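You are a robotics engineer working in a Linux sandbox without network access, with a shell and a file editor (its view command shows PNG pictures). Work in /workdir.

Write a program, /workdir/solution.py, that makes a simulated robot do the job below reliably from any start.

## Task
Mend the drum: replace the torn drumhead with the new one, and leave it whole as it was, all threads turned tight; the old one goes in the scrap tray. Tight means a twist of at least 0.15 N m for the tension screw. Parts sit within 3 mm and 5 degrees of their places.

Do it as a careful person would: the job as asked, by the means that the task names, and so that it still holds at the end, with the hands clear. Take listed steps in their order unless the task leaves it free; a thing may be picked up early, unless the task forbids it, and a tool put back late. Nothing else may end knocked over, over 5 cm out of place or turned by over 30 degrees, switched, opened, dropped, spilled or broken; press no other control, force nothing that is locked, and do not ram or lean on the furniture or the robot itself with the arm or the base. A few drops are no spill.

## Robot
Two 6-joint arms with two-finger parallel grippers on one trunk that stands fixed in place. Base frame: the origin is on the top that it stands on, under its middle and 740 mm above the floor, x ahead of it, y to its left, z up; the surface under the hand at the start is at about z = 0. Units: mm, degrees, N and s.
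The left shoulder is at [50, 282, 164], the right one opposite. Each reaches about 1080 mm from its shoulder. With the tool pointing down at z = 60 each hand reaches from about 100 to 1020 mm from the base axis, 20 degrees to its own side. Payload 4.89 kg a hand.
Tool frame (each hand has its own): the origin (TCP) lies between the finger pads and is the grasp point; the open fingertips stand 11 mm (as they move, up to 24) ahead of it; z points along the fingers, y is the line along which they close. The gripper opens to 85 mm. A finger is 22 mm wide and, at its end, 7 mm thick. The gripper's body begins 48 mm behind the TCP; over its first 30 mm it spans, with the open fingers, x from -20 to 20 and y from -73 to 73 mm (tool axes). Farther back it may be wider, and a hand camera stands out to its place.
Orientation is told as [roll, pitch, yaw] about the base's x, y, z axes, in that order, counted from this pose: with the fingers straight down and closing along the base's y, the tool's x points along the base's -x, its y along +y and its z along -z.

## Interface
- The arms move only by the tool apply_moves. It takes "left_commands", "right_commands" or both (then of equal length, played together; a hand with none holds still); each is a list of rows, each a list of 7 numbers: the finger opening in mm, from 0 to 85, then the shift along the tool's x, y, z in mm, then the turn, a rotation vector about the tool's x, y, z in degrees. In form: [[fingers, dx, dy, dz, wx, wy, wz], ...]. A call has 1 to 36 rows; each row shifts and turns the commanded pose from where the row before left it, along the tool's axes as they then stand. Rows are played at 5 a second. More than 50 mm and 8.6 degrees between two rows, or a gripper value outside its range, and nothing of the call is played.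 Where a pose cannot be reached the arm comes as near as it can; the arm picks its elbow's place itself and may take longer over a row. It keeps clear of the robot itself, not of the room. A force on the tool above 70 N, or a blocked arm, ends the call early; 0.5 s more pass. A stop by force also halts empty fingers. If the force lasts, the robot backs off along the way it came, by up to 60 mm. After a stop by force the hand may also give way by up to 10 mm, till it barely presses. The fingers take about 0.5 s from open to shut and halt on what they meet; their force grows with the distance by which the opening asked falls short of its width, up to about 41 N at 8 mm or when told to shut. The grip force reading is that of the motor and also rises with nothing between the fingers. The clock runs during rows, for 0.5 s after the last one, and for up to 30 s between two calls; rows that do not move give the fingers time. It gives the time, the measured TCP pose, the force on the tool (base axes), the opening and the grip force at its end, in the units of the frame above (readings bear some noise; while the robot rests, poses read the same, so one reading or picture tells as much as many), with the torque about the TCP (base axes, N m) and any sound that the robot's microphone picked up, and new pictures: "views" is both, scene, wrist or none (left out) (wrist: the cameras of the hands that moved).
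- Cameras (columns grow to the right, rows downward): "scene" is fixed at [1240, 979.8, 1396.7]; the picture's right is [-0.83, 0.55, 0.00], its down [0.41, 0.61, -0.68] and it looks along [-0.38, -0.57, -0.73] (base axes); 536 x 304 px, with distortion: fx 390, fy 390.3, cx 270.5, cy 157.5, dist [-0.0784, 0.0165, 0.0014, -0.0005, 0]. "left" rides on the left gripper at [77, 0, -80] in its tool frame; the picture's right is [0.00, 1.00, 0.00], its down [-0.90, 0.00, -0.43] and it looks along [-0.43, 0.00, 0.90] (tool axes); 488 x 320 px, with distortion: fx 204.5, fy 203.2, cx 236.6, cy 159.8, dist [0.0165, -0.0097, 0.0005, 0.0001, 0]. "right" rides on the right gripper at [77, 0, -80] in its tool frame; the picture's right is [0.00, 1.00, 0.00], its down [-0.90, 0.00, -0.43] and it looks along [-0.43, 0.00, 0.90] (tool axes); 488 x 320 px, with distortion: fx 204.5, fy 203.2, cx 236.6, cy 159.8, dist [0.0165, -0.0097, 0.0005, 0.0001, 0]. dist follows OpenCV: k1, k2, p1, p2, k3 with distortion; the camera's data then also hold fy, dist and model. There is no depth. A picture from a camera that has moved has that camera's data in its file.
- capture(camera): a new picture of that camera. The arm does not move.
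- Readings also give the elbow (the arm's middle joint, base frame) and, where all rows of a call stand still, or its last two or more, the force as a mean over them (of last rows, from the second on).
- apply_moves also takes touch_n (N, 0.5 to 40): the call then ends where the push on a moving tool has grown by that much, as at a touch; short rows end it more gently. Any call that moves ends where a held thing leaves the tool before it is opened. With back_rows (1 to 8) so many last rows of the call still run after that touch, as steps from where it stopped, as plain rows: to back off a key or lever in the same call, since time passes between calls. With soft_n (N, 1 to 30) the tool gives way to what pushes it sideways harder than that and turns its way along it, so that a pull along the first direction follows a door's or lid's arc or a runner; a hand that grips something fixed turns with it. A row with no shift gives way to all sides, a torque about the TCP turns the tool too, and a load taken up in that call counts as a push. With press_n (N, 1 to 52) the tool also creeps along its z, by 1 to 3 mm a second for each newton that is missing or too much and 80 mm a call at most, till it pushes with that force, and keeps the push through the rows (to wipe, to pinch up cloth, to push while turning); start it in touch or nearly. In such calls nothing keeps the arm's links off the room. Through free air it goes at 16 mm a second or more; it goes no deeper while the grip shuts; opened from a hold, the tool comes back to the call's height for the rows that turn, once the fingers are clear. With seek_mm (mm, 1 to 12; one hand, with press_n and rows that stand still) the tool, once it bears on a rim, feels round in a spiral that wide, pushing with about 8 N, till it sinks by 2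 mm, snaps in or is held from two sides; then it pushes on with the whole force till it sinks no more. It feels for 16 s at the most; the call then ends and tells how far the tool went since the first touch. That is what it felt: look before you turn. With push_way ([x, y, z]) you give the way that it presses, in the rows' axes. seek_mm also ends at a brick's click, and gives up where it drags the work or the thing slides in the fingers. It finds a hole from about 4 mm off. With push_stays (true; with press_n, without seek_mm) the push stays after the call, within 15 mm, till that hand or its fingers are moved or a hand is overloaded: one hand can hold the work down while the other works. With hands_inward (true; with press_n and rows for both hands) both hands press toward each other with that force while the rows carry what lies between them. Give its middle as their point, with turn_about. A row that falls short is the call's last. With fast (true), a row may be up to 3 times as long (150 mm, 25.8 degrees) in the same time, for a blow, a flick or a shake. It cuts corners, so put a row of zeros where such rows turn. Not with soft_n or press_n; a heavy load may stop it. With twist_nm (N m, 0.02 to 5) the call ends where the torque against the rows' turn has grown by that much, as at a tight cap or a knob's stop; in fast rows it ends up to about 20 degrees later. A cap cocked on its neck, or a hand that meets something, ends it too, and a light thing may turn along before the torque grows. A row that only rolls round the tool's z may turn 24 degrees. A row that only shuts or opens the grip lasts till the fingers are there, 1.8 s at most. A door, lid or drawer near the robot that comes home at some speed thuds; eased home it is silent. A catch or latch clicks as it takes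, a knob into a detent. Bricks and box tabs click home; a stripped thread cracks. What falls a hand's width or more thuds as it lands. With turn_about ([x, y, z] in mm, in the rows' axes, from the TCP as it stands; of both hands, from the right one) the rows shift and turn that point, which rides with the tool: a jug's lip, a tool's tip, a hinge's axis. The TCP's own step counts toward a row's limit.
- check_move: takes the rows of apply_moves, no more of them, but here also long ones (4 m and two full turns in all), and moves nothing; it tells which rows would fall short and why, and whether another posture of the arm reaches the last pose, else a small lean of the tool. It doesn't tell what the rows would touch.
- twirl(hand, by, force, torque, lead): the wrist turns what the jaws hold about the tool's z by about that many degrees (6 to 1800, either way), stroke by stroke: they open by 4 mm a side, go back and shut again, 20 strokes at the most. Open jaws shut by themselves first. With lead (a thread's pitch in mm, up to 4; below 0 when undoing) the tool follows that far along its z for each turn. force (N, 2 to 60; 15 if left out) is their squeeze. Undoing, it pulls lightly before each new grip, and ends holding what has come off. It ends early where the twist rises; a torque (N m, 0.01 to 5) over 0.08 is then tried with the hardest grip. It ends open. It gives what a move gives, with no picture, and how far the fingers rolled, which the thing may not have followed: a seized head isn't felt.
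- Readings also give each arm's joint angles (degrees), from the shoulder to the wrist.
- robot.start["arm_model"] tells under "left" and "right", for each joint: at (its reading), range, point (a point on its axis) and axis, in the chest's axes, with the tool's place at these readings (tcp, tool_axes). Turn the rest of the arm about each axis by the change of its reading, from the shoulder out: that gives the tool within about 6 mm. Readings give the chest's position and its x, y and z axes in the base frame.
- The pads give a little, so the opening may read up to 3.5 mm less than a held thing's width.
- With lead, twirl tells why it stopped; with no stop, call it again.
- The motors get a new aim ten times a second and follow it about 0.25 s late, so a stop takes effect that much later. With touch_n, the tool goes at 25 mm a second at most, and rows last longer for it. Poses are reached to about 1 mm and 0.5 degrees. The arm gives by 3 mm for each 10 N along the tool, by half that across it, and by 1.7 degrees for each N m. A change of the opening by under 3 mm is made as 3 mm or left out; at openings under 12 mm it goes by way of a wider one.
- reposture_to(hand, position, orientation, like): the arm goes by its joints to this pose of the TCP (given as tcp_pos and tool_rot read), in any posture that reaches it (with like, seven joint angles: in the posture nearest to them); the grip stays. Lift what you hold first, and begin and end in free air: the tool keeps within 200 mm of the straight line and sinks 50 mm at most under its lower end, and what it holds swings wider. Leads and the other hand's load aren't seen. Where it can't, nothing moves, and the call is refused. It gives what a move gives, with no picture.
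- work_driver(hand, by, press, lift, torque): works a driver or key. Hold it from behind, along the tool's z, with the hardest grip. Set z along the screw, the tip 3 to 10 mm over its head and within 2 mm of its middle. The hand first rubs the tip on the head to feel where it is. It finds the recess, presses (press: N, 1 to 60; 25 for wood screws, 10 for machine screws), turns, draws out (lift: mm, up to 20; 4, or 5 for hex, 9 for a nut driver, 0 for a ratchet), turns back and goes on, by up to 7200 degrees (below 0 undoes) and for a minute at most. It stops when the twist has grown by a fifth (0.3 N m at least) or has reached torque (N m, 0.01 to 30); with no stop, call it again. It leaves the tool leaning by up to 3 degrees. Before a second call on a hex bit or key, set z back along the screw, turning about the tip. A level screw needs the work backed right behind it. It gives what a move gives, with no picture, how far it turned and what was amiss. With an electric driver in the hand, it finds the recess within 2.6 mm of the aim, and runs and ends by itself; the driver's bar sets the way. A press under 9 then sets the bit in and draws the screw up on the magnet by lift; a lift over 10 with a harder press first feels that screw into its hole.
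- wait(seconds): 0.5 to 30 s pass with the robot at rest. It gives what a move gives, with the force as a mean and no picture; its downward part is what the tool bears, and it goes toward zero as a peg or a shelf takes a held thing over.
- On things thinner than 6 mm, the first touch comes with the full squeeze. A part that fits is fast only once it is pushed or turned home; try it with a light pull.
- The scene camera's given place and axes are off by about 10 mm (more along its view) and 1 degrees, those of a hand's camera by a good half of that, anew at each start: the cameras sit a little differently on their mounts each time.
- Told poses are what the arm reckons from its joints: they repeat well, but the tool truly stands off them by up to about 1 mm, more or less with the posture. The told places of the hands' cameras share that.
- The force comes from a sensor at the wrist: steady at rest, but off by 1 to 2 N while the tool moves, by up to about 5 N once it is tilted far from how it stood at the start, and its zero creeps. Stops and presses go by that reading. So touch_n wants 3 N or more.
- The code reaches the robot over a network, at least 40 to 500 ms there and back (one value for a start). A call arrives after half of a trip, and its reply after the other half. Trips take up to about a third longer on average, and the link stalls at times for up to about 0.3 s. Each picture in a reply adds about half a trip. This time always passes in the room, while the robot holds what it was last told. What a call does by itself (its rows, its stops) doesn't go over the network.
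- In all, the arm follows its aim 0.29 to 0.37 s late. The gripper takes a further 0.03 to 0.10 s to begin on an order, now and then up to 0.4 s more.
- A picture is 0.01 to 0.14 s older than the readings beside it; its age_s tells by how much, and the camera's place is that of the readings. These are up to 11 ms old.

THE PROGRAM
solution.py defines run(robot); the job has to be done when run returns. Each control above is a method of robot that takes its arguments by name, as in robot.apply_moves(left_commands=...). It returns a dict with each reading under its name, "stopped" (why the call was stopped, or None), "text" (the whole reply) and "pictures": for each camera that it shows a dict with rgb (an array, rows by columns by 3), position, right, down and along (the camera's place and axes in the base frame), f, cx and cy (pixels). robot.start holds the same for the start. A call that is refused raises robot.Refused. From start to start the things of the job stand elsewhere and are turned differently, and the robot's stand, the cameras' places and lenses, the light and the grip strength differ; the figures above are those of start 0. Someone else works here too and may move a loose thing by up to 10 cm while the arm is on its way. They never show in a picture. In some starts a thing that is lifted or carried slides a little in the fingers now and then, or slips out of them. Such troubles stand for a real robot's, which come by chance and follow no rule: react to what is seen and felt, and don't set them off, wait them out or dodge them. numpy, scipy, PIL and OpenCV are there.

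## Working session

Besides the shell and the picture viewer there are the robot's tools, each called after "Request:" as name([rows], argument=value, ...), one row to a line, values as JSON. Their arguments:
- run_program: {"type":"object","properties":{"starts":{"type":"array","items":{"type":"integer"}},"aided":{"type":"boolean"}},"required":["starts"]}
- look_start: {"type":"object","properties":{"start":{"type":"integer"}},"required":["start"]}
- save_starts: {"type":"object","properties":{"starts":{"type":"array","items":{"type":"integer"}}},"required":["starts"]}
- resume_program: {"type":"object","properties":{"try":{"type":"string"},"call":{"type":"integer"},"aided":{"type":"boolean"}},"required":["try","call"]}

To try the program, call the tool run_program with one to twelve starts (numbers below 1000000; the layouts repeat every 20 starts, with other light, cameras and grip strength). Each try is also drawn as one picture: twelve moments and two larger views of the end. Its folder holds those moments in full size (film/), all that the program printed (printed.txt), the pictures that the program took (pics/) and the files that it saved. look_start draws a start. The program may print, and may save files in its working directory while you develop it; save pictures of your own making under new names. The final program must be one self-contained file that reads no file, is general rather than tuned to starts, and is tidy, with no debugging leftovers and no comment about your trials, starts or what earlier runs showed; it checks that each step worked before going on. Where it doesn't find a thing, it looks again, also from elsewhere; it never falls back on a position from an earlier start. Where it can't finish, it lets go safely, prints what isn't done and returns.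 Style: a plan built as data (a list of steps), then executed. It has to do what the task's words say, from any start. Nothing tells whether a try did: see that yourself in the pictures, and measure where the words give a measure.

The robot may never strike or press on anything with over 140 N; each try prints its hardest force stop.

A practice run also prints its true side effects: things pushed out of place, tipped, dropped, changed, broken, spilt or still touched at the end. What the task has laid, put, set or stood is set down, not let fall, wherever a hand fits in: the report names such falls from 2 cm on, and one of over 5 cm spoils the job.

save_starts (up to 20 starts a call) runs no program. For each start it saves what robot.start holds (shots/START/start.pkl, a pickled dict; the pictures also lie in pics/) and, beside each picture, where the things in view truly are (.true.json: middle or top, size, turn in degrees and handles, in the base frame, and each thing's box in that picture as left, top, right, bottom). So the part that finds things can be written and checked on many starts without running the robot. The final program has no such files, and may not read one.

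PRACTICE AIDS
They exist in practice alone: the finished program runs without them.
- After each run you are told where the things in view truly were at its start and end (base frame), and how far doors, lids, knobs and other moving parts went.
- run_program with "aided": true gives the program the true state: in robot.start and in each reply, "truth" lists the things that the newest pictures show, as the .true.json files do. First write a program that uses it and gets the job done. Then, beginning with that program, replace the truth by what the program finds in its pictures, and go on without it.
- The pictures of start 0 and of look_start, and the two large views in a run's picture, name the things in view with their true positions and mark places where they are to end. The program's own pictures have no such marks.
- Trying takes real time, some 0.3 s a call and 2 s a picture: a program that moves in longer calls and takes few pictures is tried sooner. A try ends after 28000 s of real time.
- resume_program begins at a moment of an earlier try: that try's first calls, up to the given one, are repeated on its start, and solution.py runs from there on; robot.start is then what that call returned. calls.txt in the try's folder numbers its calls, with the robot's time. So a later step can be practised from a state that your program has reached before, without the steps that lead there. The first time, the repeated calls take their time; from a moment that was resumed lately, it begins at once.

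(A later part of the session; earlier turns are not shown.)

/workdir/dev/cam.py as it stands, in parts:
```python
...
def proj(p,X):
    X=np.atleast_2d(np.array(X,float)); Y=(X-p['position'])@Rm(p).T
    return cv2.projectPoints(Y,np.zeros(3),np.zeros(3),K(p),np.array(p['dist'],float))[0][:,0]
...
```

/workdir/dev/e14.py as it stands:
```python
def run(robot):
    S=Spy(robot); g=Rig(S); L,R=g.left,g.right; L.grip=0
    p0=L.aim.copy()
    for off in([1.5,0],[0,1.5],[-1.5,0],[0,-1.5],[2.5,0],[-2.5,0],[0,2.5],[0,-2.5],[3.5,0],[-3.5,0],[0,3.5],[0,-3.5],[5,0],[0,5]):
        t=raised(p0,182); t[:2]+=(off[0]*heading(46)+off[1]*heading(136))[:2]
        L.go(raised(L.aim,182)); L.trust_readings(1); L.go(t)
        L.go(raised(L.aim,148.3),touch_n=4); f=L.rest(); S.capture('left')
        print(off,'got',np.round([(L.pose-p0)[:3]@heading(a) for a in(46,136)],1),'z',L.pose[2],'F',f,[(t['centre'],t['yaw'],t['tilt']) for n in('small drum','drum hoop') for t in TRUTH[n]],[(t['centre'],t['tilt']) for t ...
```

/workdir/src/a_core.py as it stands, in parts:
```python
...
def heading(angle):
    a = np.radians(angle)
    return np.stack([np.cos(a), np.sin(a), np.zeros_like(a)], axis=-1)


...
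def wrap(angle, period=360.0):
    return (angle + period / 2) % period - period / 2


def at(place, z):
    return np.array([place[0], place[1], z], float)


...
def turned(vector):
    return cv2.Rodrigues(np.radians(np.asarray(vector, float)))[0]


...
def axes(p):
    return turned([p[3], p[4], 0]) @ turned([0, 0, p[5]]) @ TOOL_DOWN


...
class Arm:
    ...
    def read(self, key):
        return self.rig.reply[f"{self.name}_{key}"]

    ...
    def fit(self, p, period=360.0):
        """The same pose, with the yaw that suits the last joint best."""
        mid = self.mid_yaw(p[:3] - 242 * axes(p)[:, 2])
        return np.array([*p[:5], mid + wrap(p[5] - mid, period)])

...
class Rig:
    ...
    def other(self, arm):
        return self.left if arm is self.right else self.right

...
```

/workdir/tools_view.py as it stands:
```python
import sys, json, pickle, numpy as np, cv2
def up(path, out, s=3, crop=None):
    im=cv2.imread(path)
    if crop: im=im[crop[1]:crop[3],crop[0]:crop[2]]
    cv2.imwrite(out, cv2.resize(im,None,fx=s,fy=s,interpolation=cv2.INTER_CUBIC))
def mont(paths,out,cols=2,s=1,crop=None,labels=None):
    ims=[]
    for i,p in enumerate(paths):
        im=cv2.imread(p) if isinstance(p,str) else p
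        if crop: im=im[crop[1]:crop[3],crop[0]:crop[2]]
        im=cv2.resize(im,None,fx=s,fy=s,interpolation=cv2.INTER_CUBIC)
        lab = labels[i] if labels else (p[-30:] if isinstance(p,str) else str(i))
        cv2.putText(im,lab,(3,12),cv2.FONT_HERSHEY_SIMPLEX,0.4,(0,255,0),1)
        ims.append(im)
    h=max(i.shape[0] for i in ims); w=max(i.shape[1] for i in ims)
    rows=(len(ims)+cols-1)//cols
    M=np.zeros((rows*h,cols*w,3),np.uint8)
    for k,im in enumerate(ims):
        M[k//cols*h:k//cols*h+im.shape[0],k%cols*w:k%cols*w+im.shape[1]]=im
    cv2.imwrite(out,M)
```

View /workdir/v/a.png

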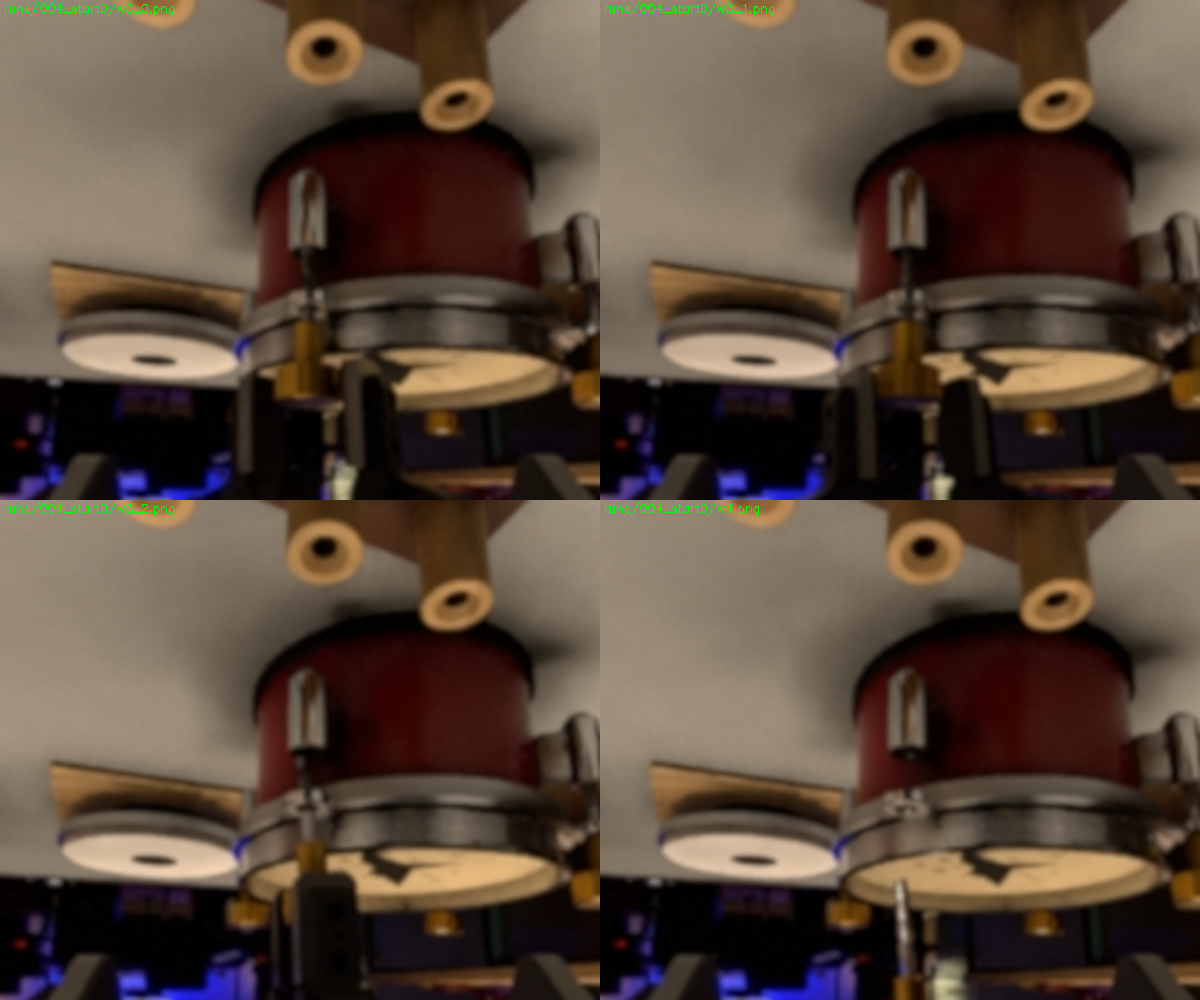

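```bash
cd /workdir; cat > src/c_vision.py <<'EOF'


# ---------------------------------------------------------------- seeing

FINGER_ROW = 178


class Shape:
    """The edges of a thing as points with their directions, and the upright round walls that hide some."""

    def __init__(self, points=(), tangents=(), walls=(), period=0.0):
        self.points = np.reshape(points, (-1, 3)).astype(float)
        self.tangents = np.reshape(tangents, (-1, 3)).astype(float)
        self.walls = np.reshape(walls, (-1, 5)).astype(float)
        self.period = period

    def __add__(self, other):
        return Shape(np.vstack([self.points, other.points]), np.vstack([self.tangents, other.tangents]),
                     np.vstack([self.walls, other.walls]), max(self.period, other.period))

    def put(self, place, lift=0.0):
        rot, shift = turned([0, 0, place[2]]), at(place, lift)
        walls = self.walls.copy()
        walls[:, :2] = walls[:, :2] @ rot[:2, :2].T + shift[:2]
        walls[:, 3:] += lift
        return Shape(self.points @ rot.T + shift, self.tangents @ rot.T, walls, self.period)

    def repeating(self, period):
        return Shape(self.points, self.tangents, self.walls, period)


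def ring(radius, z, middle=(0.0, 0.0), count=None):
    angles = np.linspace(0, 360, count or int(np.clip(1.3 * radius, 16, 64)), endpoint=False)
    return Shape(at(middle, z) + radius * heading(angles), heading(angles + 90))


def wall(radius, low, high, middle=(0.0, 0.0)):
    return Shape(walls=[middle[0], middle[1], radius, low, high])


def line(a, b, step=8.0):
    a, b = np.array(a, float), np.array(b, float)
    length = np.linalg.norm(b - a)
    share = np.linspace(2.5 / length, 1 - 2.5 / length, int(length / step) + 2)[:, None]
    return Shape(a + share * (b - a), np.tile((b - a) / length, (len(share), 1)))


def oblong(half_x, half_y, z):
    corners = [(half_x * i, half_y * j, z) for i, j in ((1, 1), (-1, 1), (-1, -1), (1, -1))]
    return sum((line(corners[k - 1], corners[k]) for k in range(4)), Shape())


class View:
    """One picture of a hand's camera. `mount` corrects the camera's told place and axes."""

    def __init__(self, picture, mount):
        self.picture, self.mount = picture, mount
        self.rgb = cv2.GaussianBlur(picture["rgb"].astype(np.float32), (0, 0), 0.7)
        self.slopes = [cv2.Sobel(self.rgb, cv2.CV_32F, *d, scale=1 / 8) for d in ((1, 0), (0, 1))]
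        self.faint = 1.5 + 0.03 * float(np.median(self.rgb[:FINGER_ROW]))

    def camera(self, mount=None):
        mount = self.mount if mount is None else mount
        told = np.array([self.picture[k] for k in ("right", "down", "along")], float)
        return np.array(self.picture["position"], float) + mount[:3] @ told, turned(mount[3:]) @ told

    def project(self, points, mount=None):
        """Pixels of points in the base frame; far outside the picture for what the lens does not take in."""
        position, rot = self.camera(mount)
        local = (points - position) @ rot.T
        x, y = np.moveaxis(local[..., :2] / np.maximum(local[..., 2:], 1e-3), -1, 0)
        r2 = np.minimum(x * x + y * y, 2.5)
        k1, k2, p1, p2, k3 = self.picture.get("dist", np.zeros(5))
        radial = 1 + r2 * (k1 + r2 * (k2 + r2 * k3))
        u = x * radial + 2 * p1 * x * y + p2 * (r2 + 2 * x * x)
        v = y * radial + 2 * p2 * x * y + p1 * (r2 + 2 * y * y)
        pixels = np.stack([self.picture["f"] * u + self.picture["cx"],
                           self.picture.get("fy", self.picture["f"]) * v + self.picture["cy"]], axis=-1)
        return np.where(r2[..., None] < 2.5, pixels, -1e3)

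    def covers(self, pixels, margin=3):
        u, v = pixels[..., 0], pixels[..., 1]
        return (u > margin) & (u < self.rgb.shape[1] - 1 - margin) & (v > margin) & (v < FINGER_ROW)

    def unhidden(self, shape):
        """Which points of a shape are not behind one of its walls."""
        ray = self.camera()[0] - shape.points
        free = np.ones(len(ray), bool)
        a = np.maximum((ray[:, :2] ** 2).sum(1), 1e-9)
        for x, y, radius, low, high in shape.walls:
            d = shape.points[:, :2] - [x, y]
            b = (d * ray[:, :2]).sum(1)
            square = b * b - a * ((d * d).sum(1) - radius**2)
            for sign in (-1, 1):
                z = shape.points[:, 2] + ray[:, 2] * (-b + sign * np.sqrt(np.maximum(square, 0))) / a
                free &= ~((square > 0) & (z > shape.points[:, 2] + 0.5) & (z > low) & (z < high))
        return free

    def sees(self, shape):
        return self.unhidden(shape) & self.covers(self.project(shape.points))

    def edges(self, shape, chosen):
        """How strongly the picture changes across and along the shape's edges, in units of a faint edge."""
        pixels = self.project(shape.points[chosen])
        along = self.project(shape.points[chosen] + shape.tangents[chosen]) - pixels
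        along /= np.maximum(np.linalg.norm(along, axis=1, keepdims=True), 1e-6)
        gx, gy = (cv2.remap(s, pixels[None].astype(np.float32), None, cv2.INTER_CUBIC)[0] for s in self.slopes)
        across = ((gx * along[:, 1:] - gy * along[:, :1]) ** 2).mean(1)
        lengthwise = ((gx * along[:, :1] + gy * along[:, 1:]) ** 2).mean(1)
        return across / self.faint**2, lengthwise / self.faint**2

    def colours(self, points):
        pixels = self.project(points)
        pixels = pixels[self.covers(pixels)]
        return self.rgb[np.round(pixels[:, 1]).astype(int), np.round(pixels[:, 0]).astype(int)]

    def from_above(self, xs, ys, z):
        """The picture as if it showed the plane at height z, and which part of that plane it covers."""
        pixels = self.project(np.stack(np.broadcast_arrays(xs[:, None], ys[None], float(z)), axis=-1))
        flat = cv2.remap(self.rgb, pixels.astype(np.float32), None, cv2.INTER_LINEAR, borderMode=cv2.BORDER_REPLICATE)
        return flat, self.covers(pixels)


def guesses(view, shape, low, high, count=4, cell=2.5):
    """The places between two corners at which a shape's level edges fit a picture best."""
    level = np.abs(shape.tangents[:, 2]) < 0.01
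    shape = Shape(shape.points[level], shape.tangents[level], period=shape.period)
    span = np.linalg.norm(shape.points[:, :2], axis=1).max()
    pad = int(span / cell) + 2
    xs, ys = (np.arange(a - pad * cell, b + pad * cell, cell) for a, b in zip(low, high))
    fields = {}
    for z in set(shape.points[:, 2]):
        flat, covered = view.from_above(xs, ys, z)
        gx, gy = (cv2.Sobel(flat, cv2.CV_32F, *d, scale=1 / 8) for d in ((0, 1), (1, 0)))
        xx, yy, xy = (gx * gx).mean(2), (gy * gy).mean(2), (gx * gy).mean(2)
        weight = covered / (xx + yy + view.faint**2)
        fields[z] = ((yy - xx) * weight).astype(np.float32), (-2 * xy * weight).astype(np.float32), covered
    size = len(xs) - 2 * pad, len(ys) - 2 * pad
    best, best_yaw = np.zeros(size), np.zeros(size)
    for yaw in np.arange(0, max(shape.period, 1), np.degrees(1.6 * cell / span)):
        spun = shape.put([0, 0, yaw])
        doubled = 2 * np.arctan2(spun.tangents[:, 1], spun.tangents[:, 0])
        total, seen = np.zeros(size, np.float32), np.zeros(size, np.float32)
        for (i, j), z, angle in zip(np.round(spun.points[:, :2] / cell).astype(int) + pad, shape.points[:, 2], doubled):
            cosine, sine, covered = (f[i:i + size[0], j:j + size[1]] for f in fields[z])
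            total += float(np.cos(angle)) * cosine + float(np.sin(angle)) * sine
            seen += covered
        score = total / np.maximum(seen, 0.7 * len(doubled))
        best_yaw[score > best] = yaw
        best = np.maximum(best, score)
    peaks = np.argwhere((best == ndimage.maximum_filter(best, 9)) & (best > 0.1))
    peaks = sorted(peaks, key=lambda ij: -best[tuple(ij)])[:count]
    return [np.array([xs[i + pad], ys[j + pad], best_yaw[i, j]]) for i, j in peaks]


def match(views, shape, place, lift=0.0):
    """How well a shape at a place agrees with pictures (0 to 1), and the share of it that they cover."""
    placed = shape.put(place, lift)
    scores, covered = [], np.zeros(len(shape.points), bool)
    for view in views:
        chosen = view.sees(placed)
        covered |= view.covers(view.project(placed.points))
        if chosen.any():
            across, lengthwise = view.edges(placed, chosen)
            scores.append((across - lengthwise) / (across + lengthwise + 1))
    return (float(np.concatenate(scores).mean()) if scores else 0.0), float(covered.mean())


def refine(views, shape, place, lift=0.0, free_height=False):
    """Slide a shape onto the edges in the pictures. Gives its place and how much higher it lies."""
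    state = np.array([*place, lift], float)
    free = [0, 1] + [2] * (shape.period > 0) + [3] * free_height
    unit = np.array([1.0, 1.0, np.degrees(1 / np.linalg.norm(shape.points[:, :2], axis=1).max()), 2.0])[free]
    for reach in (2.0, 0.6):
        chosen = [(view, view.sees(shape.put(state, state[3]))) for view in views]
        chosen = [(view, mask) for view, mask in chosen if mask.any()]

        def misfit(change):
            trial = state.copy()
            trial[free] += change * unit
            placed = shape.put(trial, trial[3])
            return -sum(np.log1p(view.edges(placed, mask)[0]).sum() for view, mask in chosen)

        corners = reach * np.vstack([np.zeros(len(free)), np.eye(len(free))])
        options = dict(initial_simplex=corners, xatol=0.03, fatol=1.0, maxfev=300)
        state[free] += optimize.minimize(misfit, corners[0], method="Nelder-Mead", options=options).x * unit
    return state[:3], state[3]


def search(view, shape, low, high):
    """The best fit of a shape in one picture between two corners: (agreement, share covered, place)."""
    found = [(0.0, 0.0, None)]
    for guess in guesses(view, shape, low, high):
        place = refine([view], shape, guess)[0]
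        found.append((*match([view], shape, place), place))
    return max(found, key=lambda f: f[0] * min(f[1], 0.7))


def calibrate(views, shape, places):
    """Find how a camera sits on its mount from pictures of one thing, and where that thing is."""
    mount, place, lift = views[0].mount, np.mean(places, axis=0), 0.0
    for _ in range(3):
        fits = [shape.put(*refine([view], shape, guess, lift, True)) for view, guess in zip(views, places)]
        pixels = [view.project(fit.points) for view, fit in zip(views, fits)]

        def errors(x):
            points = shape.put(x[6:9]).points
            off = [(view.project(points, x[:6]) - seen).ravel() / np.sqrt(len(points)) for view, seen in zip(views, pixels)]
            return np.concatenate(off + [x[:3] / 60, x[3:6] / 6])

        solution = optimize.least_squares(errors, np.r_[mount, place], x_scale=[5, 5, 5, 1, 1, 1, 5, 5, 1])
        mount[:], place = solution.x[:6], solution.x[6:9]
        places = [place] * len(views)
    return place, float(np.sqrt((solution.fun[:-6] ** 2).sum() / len(views)))
EOF
cat > dev/vis.py <<'EOF'
import pickle,time,glob,sys
sys.path.insert(0,'/workdir')
from tools_view import mont
exec(''.join(open(f).read() for f in sorted(glob.glob('/workdir/src/[a-c]_*.py'))+glob.glob('/workdir/src/d_shapes.py')))
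np.set_printoptions(precision=2,suppress=True,linewidth=170)
def load(f,mount=None):
    d=pickle.load(open('/workdir/runs/'+f+'.pkl','rb')); v=View(d['pic'],np.zeros(6) if mount is None else mount); v.truth=d.get('truth'); return v
def tru(v,name):
    t=[t for t in v.truth if t['name']==name and 'centre' in t][0]; return np.array([*t['centre'][:2],t['yaw']],float)
def draw(v,shapes,s=3):
    im=cv2.resize(v.picture['rgb'][...,::-1],None,fx=s,fy=s,interpolation=cv2.INTER_CUBIC)
    for sh in shapes:
        for u,ok in zip(v.project(sh.points),v.sees(sh)):
            if ok and abs(u).max()<2000: cv2.circle(im,tuple(np.round((u+.5)*s-.5).astype(int)),1,(0,255,0),-1)
    return im
STARTS=[1,3,5,6,8,9,10,11,13,17,18,19]
EOF
cat > dev/v1.py <<'EOF'
from vis import *
LUGS=[96*heading(45+90*k) for k in range(4)]
DR=(ring(84,113)+ring(80,113)+wall(84,92,113)+sum((ring(12.5,127,m,24)+wall(12.5,113,127,m) for m in LUGS),Shape())).repeating(90)
M={}
for s in STARTS:
  for h in 'rl':
    t0=time.time(); mount=np.zeros(6); V=[load(f'010_start{s}/c{h}{i}',mount) for i in range(4)]
    T=tru(V[0],'small drum'); sc=np.mean([t['centre'] for t in V[0].truth if t['name']=='tension screw'],axis=0)
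    F=[search(v,DR,T[:2]-100,T[:2]+100) for v in V]
    P=[np.array([*f[2][:2],T[2]+wrap(f[2][2]-T[2],90)]) for f in F]
    place,res=calibrate(V,DR,P); M[s,h]=mount
    print(s,h,np.array([f[0] for f in F]),'mount',mount,'err',place-[*sc[:2],T[2]],'res %.2f'%res,'%.2f'%match(V,DR,place)[0],'%.1fs'%(time.time()-t0),flush=True)
pickle.dump(M,open('mounts.pkl','wb'))
EOF
cd dev; python v1.py
```

```text
1 r [0.46 0.36 0.49 0.44] mount [-4.25  3.24 -8.31  0.45 -0.9   0.13] err [0.47 0.71 0.19] res 0.28 0.75 1.2s
1 l [0.59 0.53 0.53 0.47] mount [-0.92  0.84 -7.73  1.26 -0.5  -0.16] err [-0.96 -0.26 -0.27] res 0.66 0.77 1.1s
3 r [0.74 0.71 0.73 0.79] mount [ 2.74 -1.6  -1.5  -0.26 -0.21  0.18] err [ 1.31 -1.17  0.08] res 0.28 0.73 1.1s
3 l [0.58 0.57 0.55 0.49] mount [ 1.66  3.29 -5.42  0.43  0.58 -0.43] err [-0.14  0.58 -1.13] res 0.38 0.75 1.1s
5 r [0.59 0.64 0.62 0.65] mount [-11.41   1.15   6.59  -0.32  -1.14  -0.94] err [ 0.31 -0.77  0.14] res 0.90 0.67 1.1s
5 l [0.75 0.71 0.73 0.74] mount [-1.12  4.5   5.57  0.55 -0.31 -0.3 ] err [ 0.52  0.96 -0.42] res 0.44 0.78 1.1s
6 r [0.72 0.76 0.76 0.68] mount [-0.26  2.62 -1.16  0.16 -0.23 -0.35] err [ 1.08  0.6  -0.47] res 0.10 0.77 1.1s
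6 l [0.76 0.74 0.72 0.57] mount [ 0.24 -0.96 -3.58  0.11 -0.73 -0.03] err [-0.22  0.4   0.18] res 0.22 0.79 1.1s
8 r [0.67 0.63 0.64 0.69] mount [-4.61 -0.83  5.37  0.15 -0.81 -0.48] err [0.86 0.16 0.45] res 0.29 0.75 1.2s
8 l [0.68 0.56 0.61 0.64] mount [-7.25 -2.21  7.09  1.16 -1.66  1.32] err [ 0.28 -0.16  1.82] res 1.63 0.65 1.2s
9 r [0.64 0.68 0.69 0.66] mount [-2.64  2.29  5.31 -0.23  0.06 -0.24] err [ 0.07  0.29 -0.39] res 0.25 0.77 1.2s
9 l [0.83 0.8  0.71 0.87] mount [-2.2  -1.85 -2.22  0.2  -0.27 -0.12] err [-0.69 -1.45 -0.39] res 0.37 0.79 1.1s
10 r [0.66 0.58 0.6  0.66] mount [ 7.16  1.58  5.58 -0.33 -0.3   0.61] err [-0.88  0.32  0.44] res 0.26 0.74 1.2s
10 l [0.66 0.65 0.64 0.55] mount [-0.54 -4.5  -7.39  0.35 -0.38 -0.31] err [-0.07 -1.92  0.19] res 0.21 0.78 1.1s
11 r [0.77 0.68 0.76 0.7 ] mount [ 0.9  -2.92 -1.46  0.09 -0.14 -0.25] err [ 0.05 -0.97 -0.44] res 0.19 0.73 1.1s
11 l [0.81 0.76 0.78 0.78] mount [-3.33  5.34  1.18 -0.01 -0.07  0.34] err [0.87 0.41 0.2 ] res 0.30 0.78 1.1s
13 r [0.52 0.39 0.52 0.49] mount [ 2.47  7.46 -5.14 -0.03 -0.06  0.31] err [ 0.02 -0.71 -0.22] res 0.23 0.74 1.2s
13 l [0.71 0.68 0.6  0.64] mount [-3.11 -0.63 -4.68  0.43 -0.57  0.9 ] err [ 0.17 -0.78  0.07] res 0.29 0.78 1.1s
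17 r [0.63 0.56 0.67 0.56] mount [ 2.21 -1.44 -6.89  0.05  0.08 -0.25] err [0.31 0.7  0.28] res 0.19 0.75 1.1s
17 l [0.68 0.6  0.63 0.57] mount [ 3.65 -0.92  7.51 -0.85 -0.05  1.01] err [0.01 0.12 0.93] res 1.20 0.69 1.2s
18 r [0.67 0.69 0.75 0.79] mount [-2.7   2.97  4.23  0.89 -0.45 -0.28] err [-1.2   0.77 -0.63] res 0.52 0.73 1.1s
18 l [0.54 0.55 0.53 0.43] mount [-8.43  4.56 19.5  -0.6  -1.35  1.41] err [ 1.74 -0.85  1.77] res 2.06 0.55 1.2s
19 r [0.71 0.48 0.62 0.71] mount [ 2.81  4.02 -2.05  0.19  0.81  0.34] err [-0.67 -0.95  0.13] res 0.28 0.74 1.2s
19 l [0.82 0.75 0.7  0.84] mount [ 3.34  1.37  1.28 -0.2  -0.12 -0.11] err [-0.07  0.24 -1.06] res 0.20 0.79 1.1s
```

```bash
cd /workdir && ls -la . src dev runs | head -120 && cat src/a_core.py
```

```text
.:
total 60
drwxr-xr-x  9 agent agent  4096 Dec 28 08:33 .
drwxr-xr-x 22 root  root   4096 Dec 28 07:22 ..
drwxr-xr-x  2 agent agent  4096 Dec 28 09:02 dev
-rw-r--r--  1 agent agent   292 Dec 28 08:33 lg.py
drwxr-xr-x  2 agent agent  4096 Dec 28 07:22 pics
drwxr-xr-x 31 agent agent  4096 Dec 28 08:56 runs
drwxr-xr-x 22 agent agent  4096 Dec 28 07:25 shots
-rw-r--r--  1 agent agent 12588 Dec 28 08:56 solution.py
drwxr-xr-x  2 agent agent  4096 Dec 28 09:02 src
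drwxr-xr-x  3 agent agent  4096 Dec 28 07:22 start0
-rw-r--r--  1 agent agent   969 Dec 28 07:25 tools_view.py
drwxr-xr-x  2 agent agent  4096 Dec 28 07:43 v

dev:
total 116
drwxr-xr-x 2 agent agent 4096 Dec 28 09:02 .
drwxr-xr-x 9 agent agent 4096 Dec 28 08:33 ..
-rw-r--r-- 1 agent agent  924 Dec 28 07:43 cam.py
-rw-r--r-- 1 agent agent  925 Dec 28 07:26 e1.py
-rw-r--r-- 1 agent agent 1855 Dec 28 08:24 e10.py
-rw-r--r-- 1 agent agent 2251 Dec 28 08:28 e11.py
-rw-r--r-- 1 agent agent 1903 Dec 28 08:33 e12.py
-rw-r--r-- 1 agent agent  805 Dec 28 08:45 e13.py
-rw-r--r-- 1 agent agent  734 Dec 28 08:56 e14.py
-rw-r--r-- 1 agent agent 1167 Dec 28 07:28 e2.py
-rw-r--r-- 1 agent agent  694 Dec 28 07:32 e3.py
-rw-r--r-- 1 agent agent 1390 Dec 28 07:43 e4.py
-rw-r--r-- 1 agent agent 1483 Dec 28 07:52 e5.py
-rw-r--r-- 1 agent agent  541 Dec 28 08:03 e6.py
-rw-r--r-- 1 agent agent  441 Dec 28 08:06 e7.py
-rw-r--r-- 1 agent agent  421 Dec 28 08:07 e8.py
-rw-r--r-- 1 agent agent 1177 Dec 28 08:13 e9.py
-rw-r--r-- 1 agent agent 2610 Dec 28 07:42 kin.py
-rw-r--r-- 1 agent agent 3411 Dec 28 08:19 kin2.py
-rw-r--r-- 1 agent agent 2487 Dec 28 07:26 lib0.py
-rw-r--r-- 1 agent agent 5063 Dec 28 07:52 lib1.py
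-rw-r--r-- 1 agent agent 2142 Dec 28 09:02 mounts.pkl
-rw-r--r-- 1 agent agent 1738 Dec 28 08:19 s1.py
-rw-r--r-- 1 agent agent  896 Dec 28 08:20 s2.py
-rw-r--r-- 1 agent agent 1386 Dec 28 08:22 s3.py
-rw-r--r-- 1 agent agent 1682 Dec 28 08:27 s4.py
-rw-r--r-- 1 agent agent  811 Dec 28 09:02 v1.py
-rw-r--r-- 1 agent agent  937 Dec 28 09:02 vis.py

runs:
total 124
drwxr-xr-x 31 agent agent 4096 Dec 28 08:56 .
drwxr-xr-x  9 agent agent 4096 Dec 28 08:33 ..
drwxr-xr-x  4 agent agent 4096 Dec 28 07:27 002_start1
drwxr-xr-x  4 agent agent 4096 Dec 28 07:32 003_start0
drwxr-xr-x  4 agent agent 4096 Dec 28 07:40 004_start0
drwxr-xr-x  4 agent agent 4096 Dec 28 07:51 005_start0
drwxr-xr-x  4 agent agent 4096 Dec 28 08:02 006_start0
drwxr-xr-x  4 agent agent 4096 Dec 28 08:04 007_start0
drwxr-xr-x  4 agent agent 4096 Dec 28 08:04 007_start8
drwxr-xr-x  4 agent agent 4096 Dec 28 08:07 008_start0
drwxr-xr-x  4 agent agent 4096 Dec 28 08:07 008_start7
drwxr-xr-x  4 agent agent 4096 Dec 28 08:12 009_start0
drwxr-xr-x  4 agent agent 4096 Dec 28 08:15 010_start1
drwxr-xr-x  4 agent agent 4096 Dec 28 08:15 010_start10
drwxr-xr-x  4 agent agent 4096 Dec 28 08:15 010_start11
drwxr-xr-x  4 agent agent 4096 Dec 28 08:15 010_start13
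drwxr-xr-x  4 agent agent 4096 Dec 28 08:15 010_start17
drwxr-xr-x  4 agent agent 4096 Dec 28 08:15 010_start18
drwxr-xr-x  4 agent agent 4096 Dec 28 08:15 010_start19
drwxr-xr-x  4 agent agent 4096 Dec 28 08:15 010_start3
drwxr-xr-x  4 agent agent 4096 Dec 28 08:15 010_start5
drwxr-xr-x  4 agent agent 4096 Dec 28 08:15 010_start6
drwxr-xr-x  4 agent agent 4096 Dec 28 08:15 010_start8
drwxr-xr-x  4 agent agent 4096 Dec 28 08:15 010_start9
drwxr-xr-x  4 agent agent 4096 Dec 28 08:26 011_start0
drwxr-xr-x  4 agent agent 4096 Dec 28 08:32 012_start0
drwxr-xr-x  4 agent agent 4096 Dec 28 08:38 013_start0
drwxr-xr-x  4 agent agent 4096 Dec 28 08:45 014_start0
drwxr-xr-x  4 agent agent 4096 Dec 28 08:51 015_start0
drwxr-xr-x  4 agent agent 4096 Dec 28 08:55 016_start0
drwxr-xr-x  4 agent agent 4096 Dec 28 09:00 017_start0

src:
total 36
drwxr-xr-x 2 agent agent  4096 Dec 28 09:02 .
drwxr-xr-x 9 agent agent  4096 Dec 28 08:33 ..
-rw-r--r-- 1 agent agent  6099 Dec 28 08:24 a_core.py
-rw-r--r-- 1 agent agent  3949 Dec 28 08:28 b_plan.py
-rw-r--r-- 1 agent agent 10916 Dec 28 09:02 c_vision.py
-rw-r--r-- 1 agent agent  1806 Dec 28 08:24 dev.py
"""Mend the drum: swap the torn head for the new one and turn the tension screws tight.

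Units are mm, degrees, N and N m, in the robot's base frame. A tool pose is the six numbers
(x, y, z, tilt about x, tilt about y, yaw); a thing's place is (x, y, yaw).
"""
import itertools

import cv2
import numpy as np
from scipy import ndimage, optimize
from scipy.spatial.transform import Rotation

UP = np.array([0.0, 0.0, 1.0])
TOOL_DOWN = np.diag([-1.0, 1.0, -1.0])


class Trouble(Exception):
    """A step did not work out."""


# ---------------------------------------------------------------- geometry

def heading(angle):
    a = np.radians(angle)
    return np.stack([np.cos(a), np.sin(a), np.zeros_like(a)], axis=-1)


def bearing(v):
    return np.degrees(np.arctan2(v[1], v[0]))


def wrap(angle, period=360.0):
    return (angle + period / 2) % period - period / 2


def at(place, z):
    return np.array([place[0], place[1], z], float)


def apart(a, b):
    return float(np.hypot(a[0] - b[0], a[1] - b[1]))


def turned(vector):
    return cv2.Rodrigues(np.radians(np.asarray(vector, float)))[0]


def pose(point, yaw, tilt=(0.0, 0.0)):
    return np.array([*point, tilt[0], tilt[1], yaw], float)


def axes(p):
    return turned([p[3], p[4], 0]) @ turned([0, 0, p[5]]) @ TOOL_DOWN


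def pose_from(point, rot, near_yaw):
    swing = np.cross(-UP, rot[:, 2])
    sine = np.linalg.norm(swing)
    swing *= np.degrees(np.arctan2(sine, -rot[2, 2])) / max(sine, 1e-9)
    yaw = bearing((turned(-swing) @ rot @ TOOL_DOWN)[:, 0])
    return pose(point, near_yaw + wrap(yaw - near_yaw), swing)


def raised(p, z):
    return np.array([p[0], p[1], z, *p[3:]], float)


def between(a, b, step, turn=8.2):
    """Poses that lead from a to b in steps no longer than asked."""
    n = int(np.ceil(max(np.linalg.norm(b[:3] - a[:3]) / step, np.linalg.norm(b[3:] - a[3:]) / turn, 1)))
    return [a + (b - a) * (i + 1) / n for i in range(n)]


# ---------------------------------------------------------------- the robot

class Arm:
    """One arm: its readings and the pose it was last told to take."""

    def __init__(self, rig, name, side):
        self.rig, self.name, self.side = rig, name, side
        self.base = np.array([60.0, -420.0 * side, 164.0])
        self.aim = self.pose
        self.grip = min(85.0, self.opening)

    def read(self, key):
        return self.rig.reply[f"{self.name}_{key}"]

    @property
    def pose(self):
        joints = self.read("joint angles")
        rot = Rotation.from_euler("xyz", self.read("tool_rot"), degrees=True).as_matrix() @ TOOL_DOWN
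        return pose_from(self.read("tcp_pos"), rot, self.side * (joints[0] - joints[6]))

    @property
    def opening(self):
        return self.read("opening")

    @property
    def force(self):
        return np.array(self.rig.reply.get(f"{self.name}_mean force", self.read("contact_force")), float)

    @property
    def twist(self):
        return self.read("torque")[2]

    def mid_yaw(self, point):
        """The yaw at which the last joint stands in the middle of its range."""
        reach = max(apart(point, self.base), 135.0)
        return bearing(np.asarray(point)[:3] - self.base) - self.side * np.degrees(np.arcsin(134 / reach))

    def fit(self, p, period=360.0):
        """The same pose, with the yaw that suits the last joint best."""
        mid = self.mid_yaw(p[:3] - 242 * axes(p)[:, 2])
        return np.array([*p[:5], mid + wrap(p[5] - mid, period)])

    def rows(self, poses, grip):
        rows, last = [], self.aim
        for p in poses:
            frame = axes(last)
            turn = Rotation.from_matrix(frame.T @ axes(p)).as_rotvec(degrees=True)
            rows.append([float(v) for v in (grip, *(frame.T @ (p[:3] - last[:3])), *np.round(turn, 6))])
            last = p
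        return rows

    def go(self, *targets, grip=None, step=45.0, **options):
        poses = []
        for target in targets:
            poses += between(poses[-1] if poses else self.aim, np.asarray(target, float), step)
        return self.rig.play({self: poses}, {self: grip}, **options)

    def shift(self, vector, **options):
        return self.go(self.aim + [*vector, 0, 0, 0], **options)

    def roll(self, yaw, **options):
        target = np.array([*self.aim[:5], yaw])
        return self.rig.play({self: between(self.aim, target, 45.0, 23.5)}, **options)

    def fingers(self, grip, rows=2):
        return self.rig.play({self: [self.aim] * rows}, {self: grip})

    def rest(self):
        """Stand still for a moment and give the mean force."""
        self.rig.play({self: [self.aim] * 3})
        return self.force

    def trust_readings(self, share=0.4):
        self.aim = self.aim + share * (self.pose - self.aim)


class Rig:
    """Both arms, and the calls that move them."""

    def __init__(self, robot):
        self.robot, self.reply = robot, robot.start
        self.left, self.right = Arm(self, "left", -1), Arm(self, "right", 1)
        self.arms = (self.left, self.right)

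    def other(self, arm):
        return self.left if arm is self.right else self.right

    def play(self, paths, grips=None, **options):
        """Take each arm through its poses, one a row. False if the move was cut short."""
        length = max(len(poses) for poses in paths.values())
        paths = {arm: list(poses) + [poses[-1]] * (length - len(poses)) for arm, poses in paths.items()}
        for arm, grip in (grips or {}).items():
            arm.grip = arm.grip if grip is None else grip
        for start in range(0, length, 36):
            part = {arm: poses[start:start + 36] for arm, poses in paths.items()}
            rows = {f"{arm.name}_commands": arm.rows(poses, arm.grip) for arm, poses in part.items()}
            self.reply = self.robot.apply_moves(**rows, **options)
            cut = bool(self.reply["stopped"]) or any(w in self.reply["text"] for w in ("out of reach", "measured one"))
            for arm, poses in part.items():
                arm.aim = arm.pose if cut else poses[-1]
            if cut:
                return False
        return True
```

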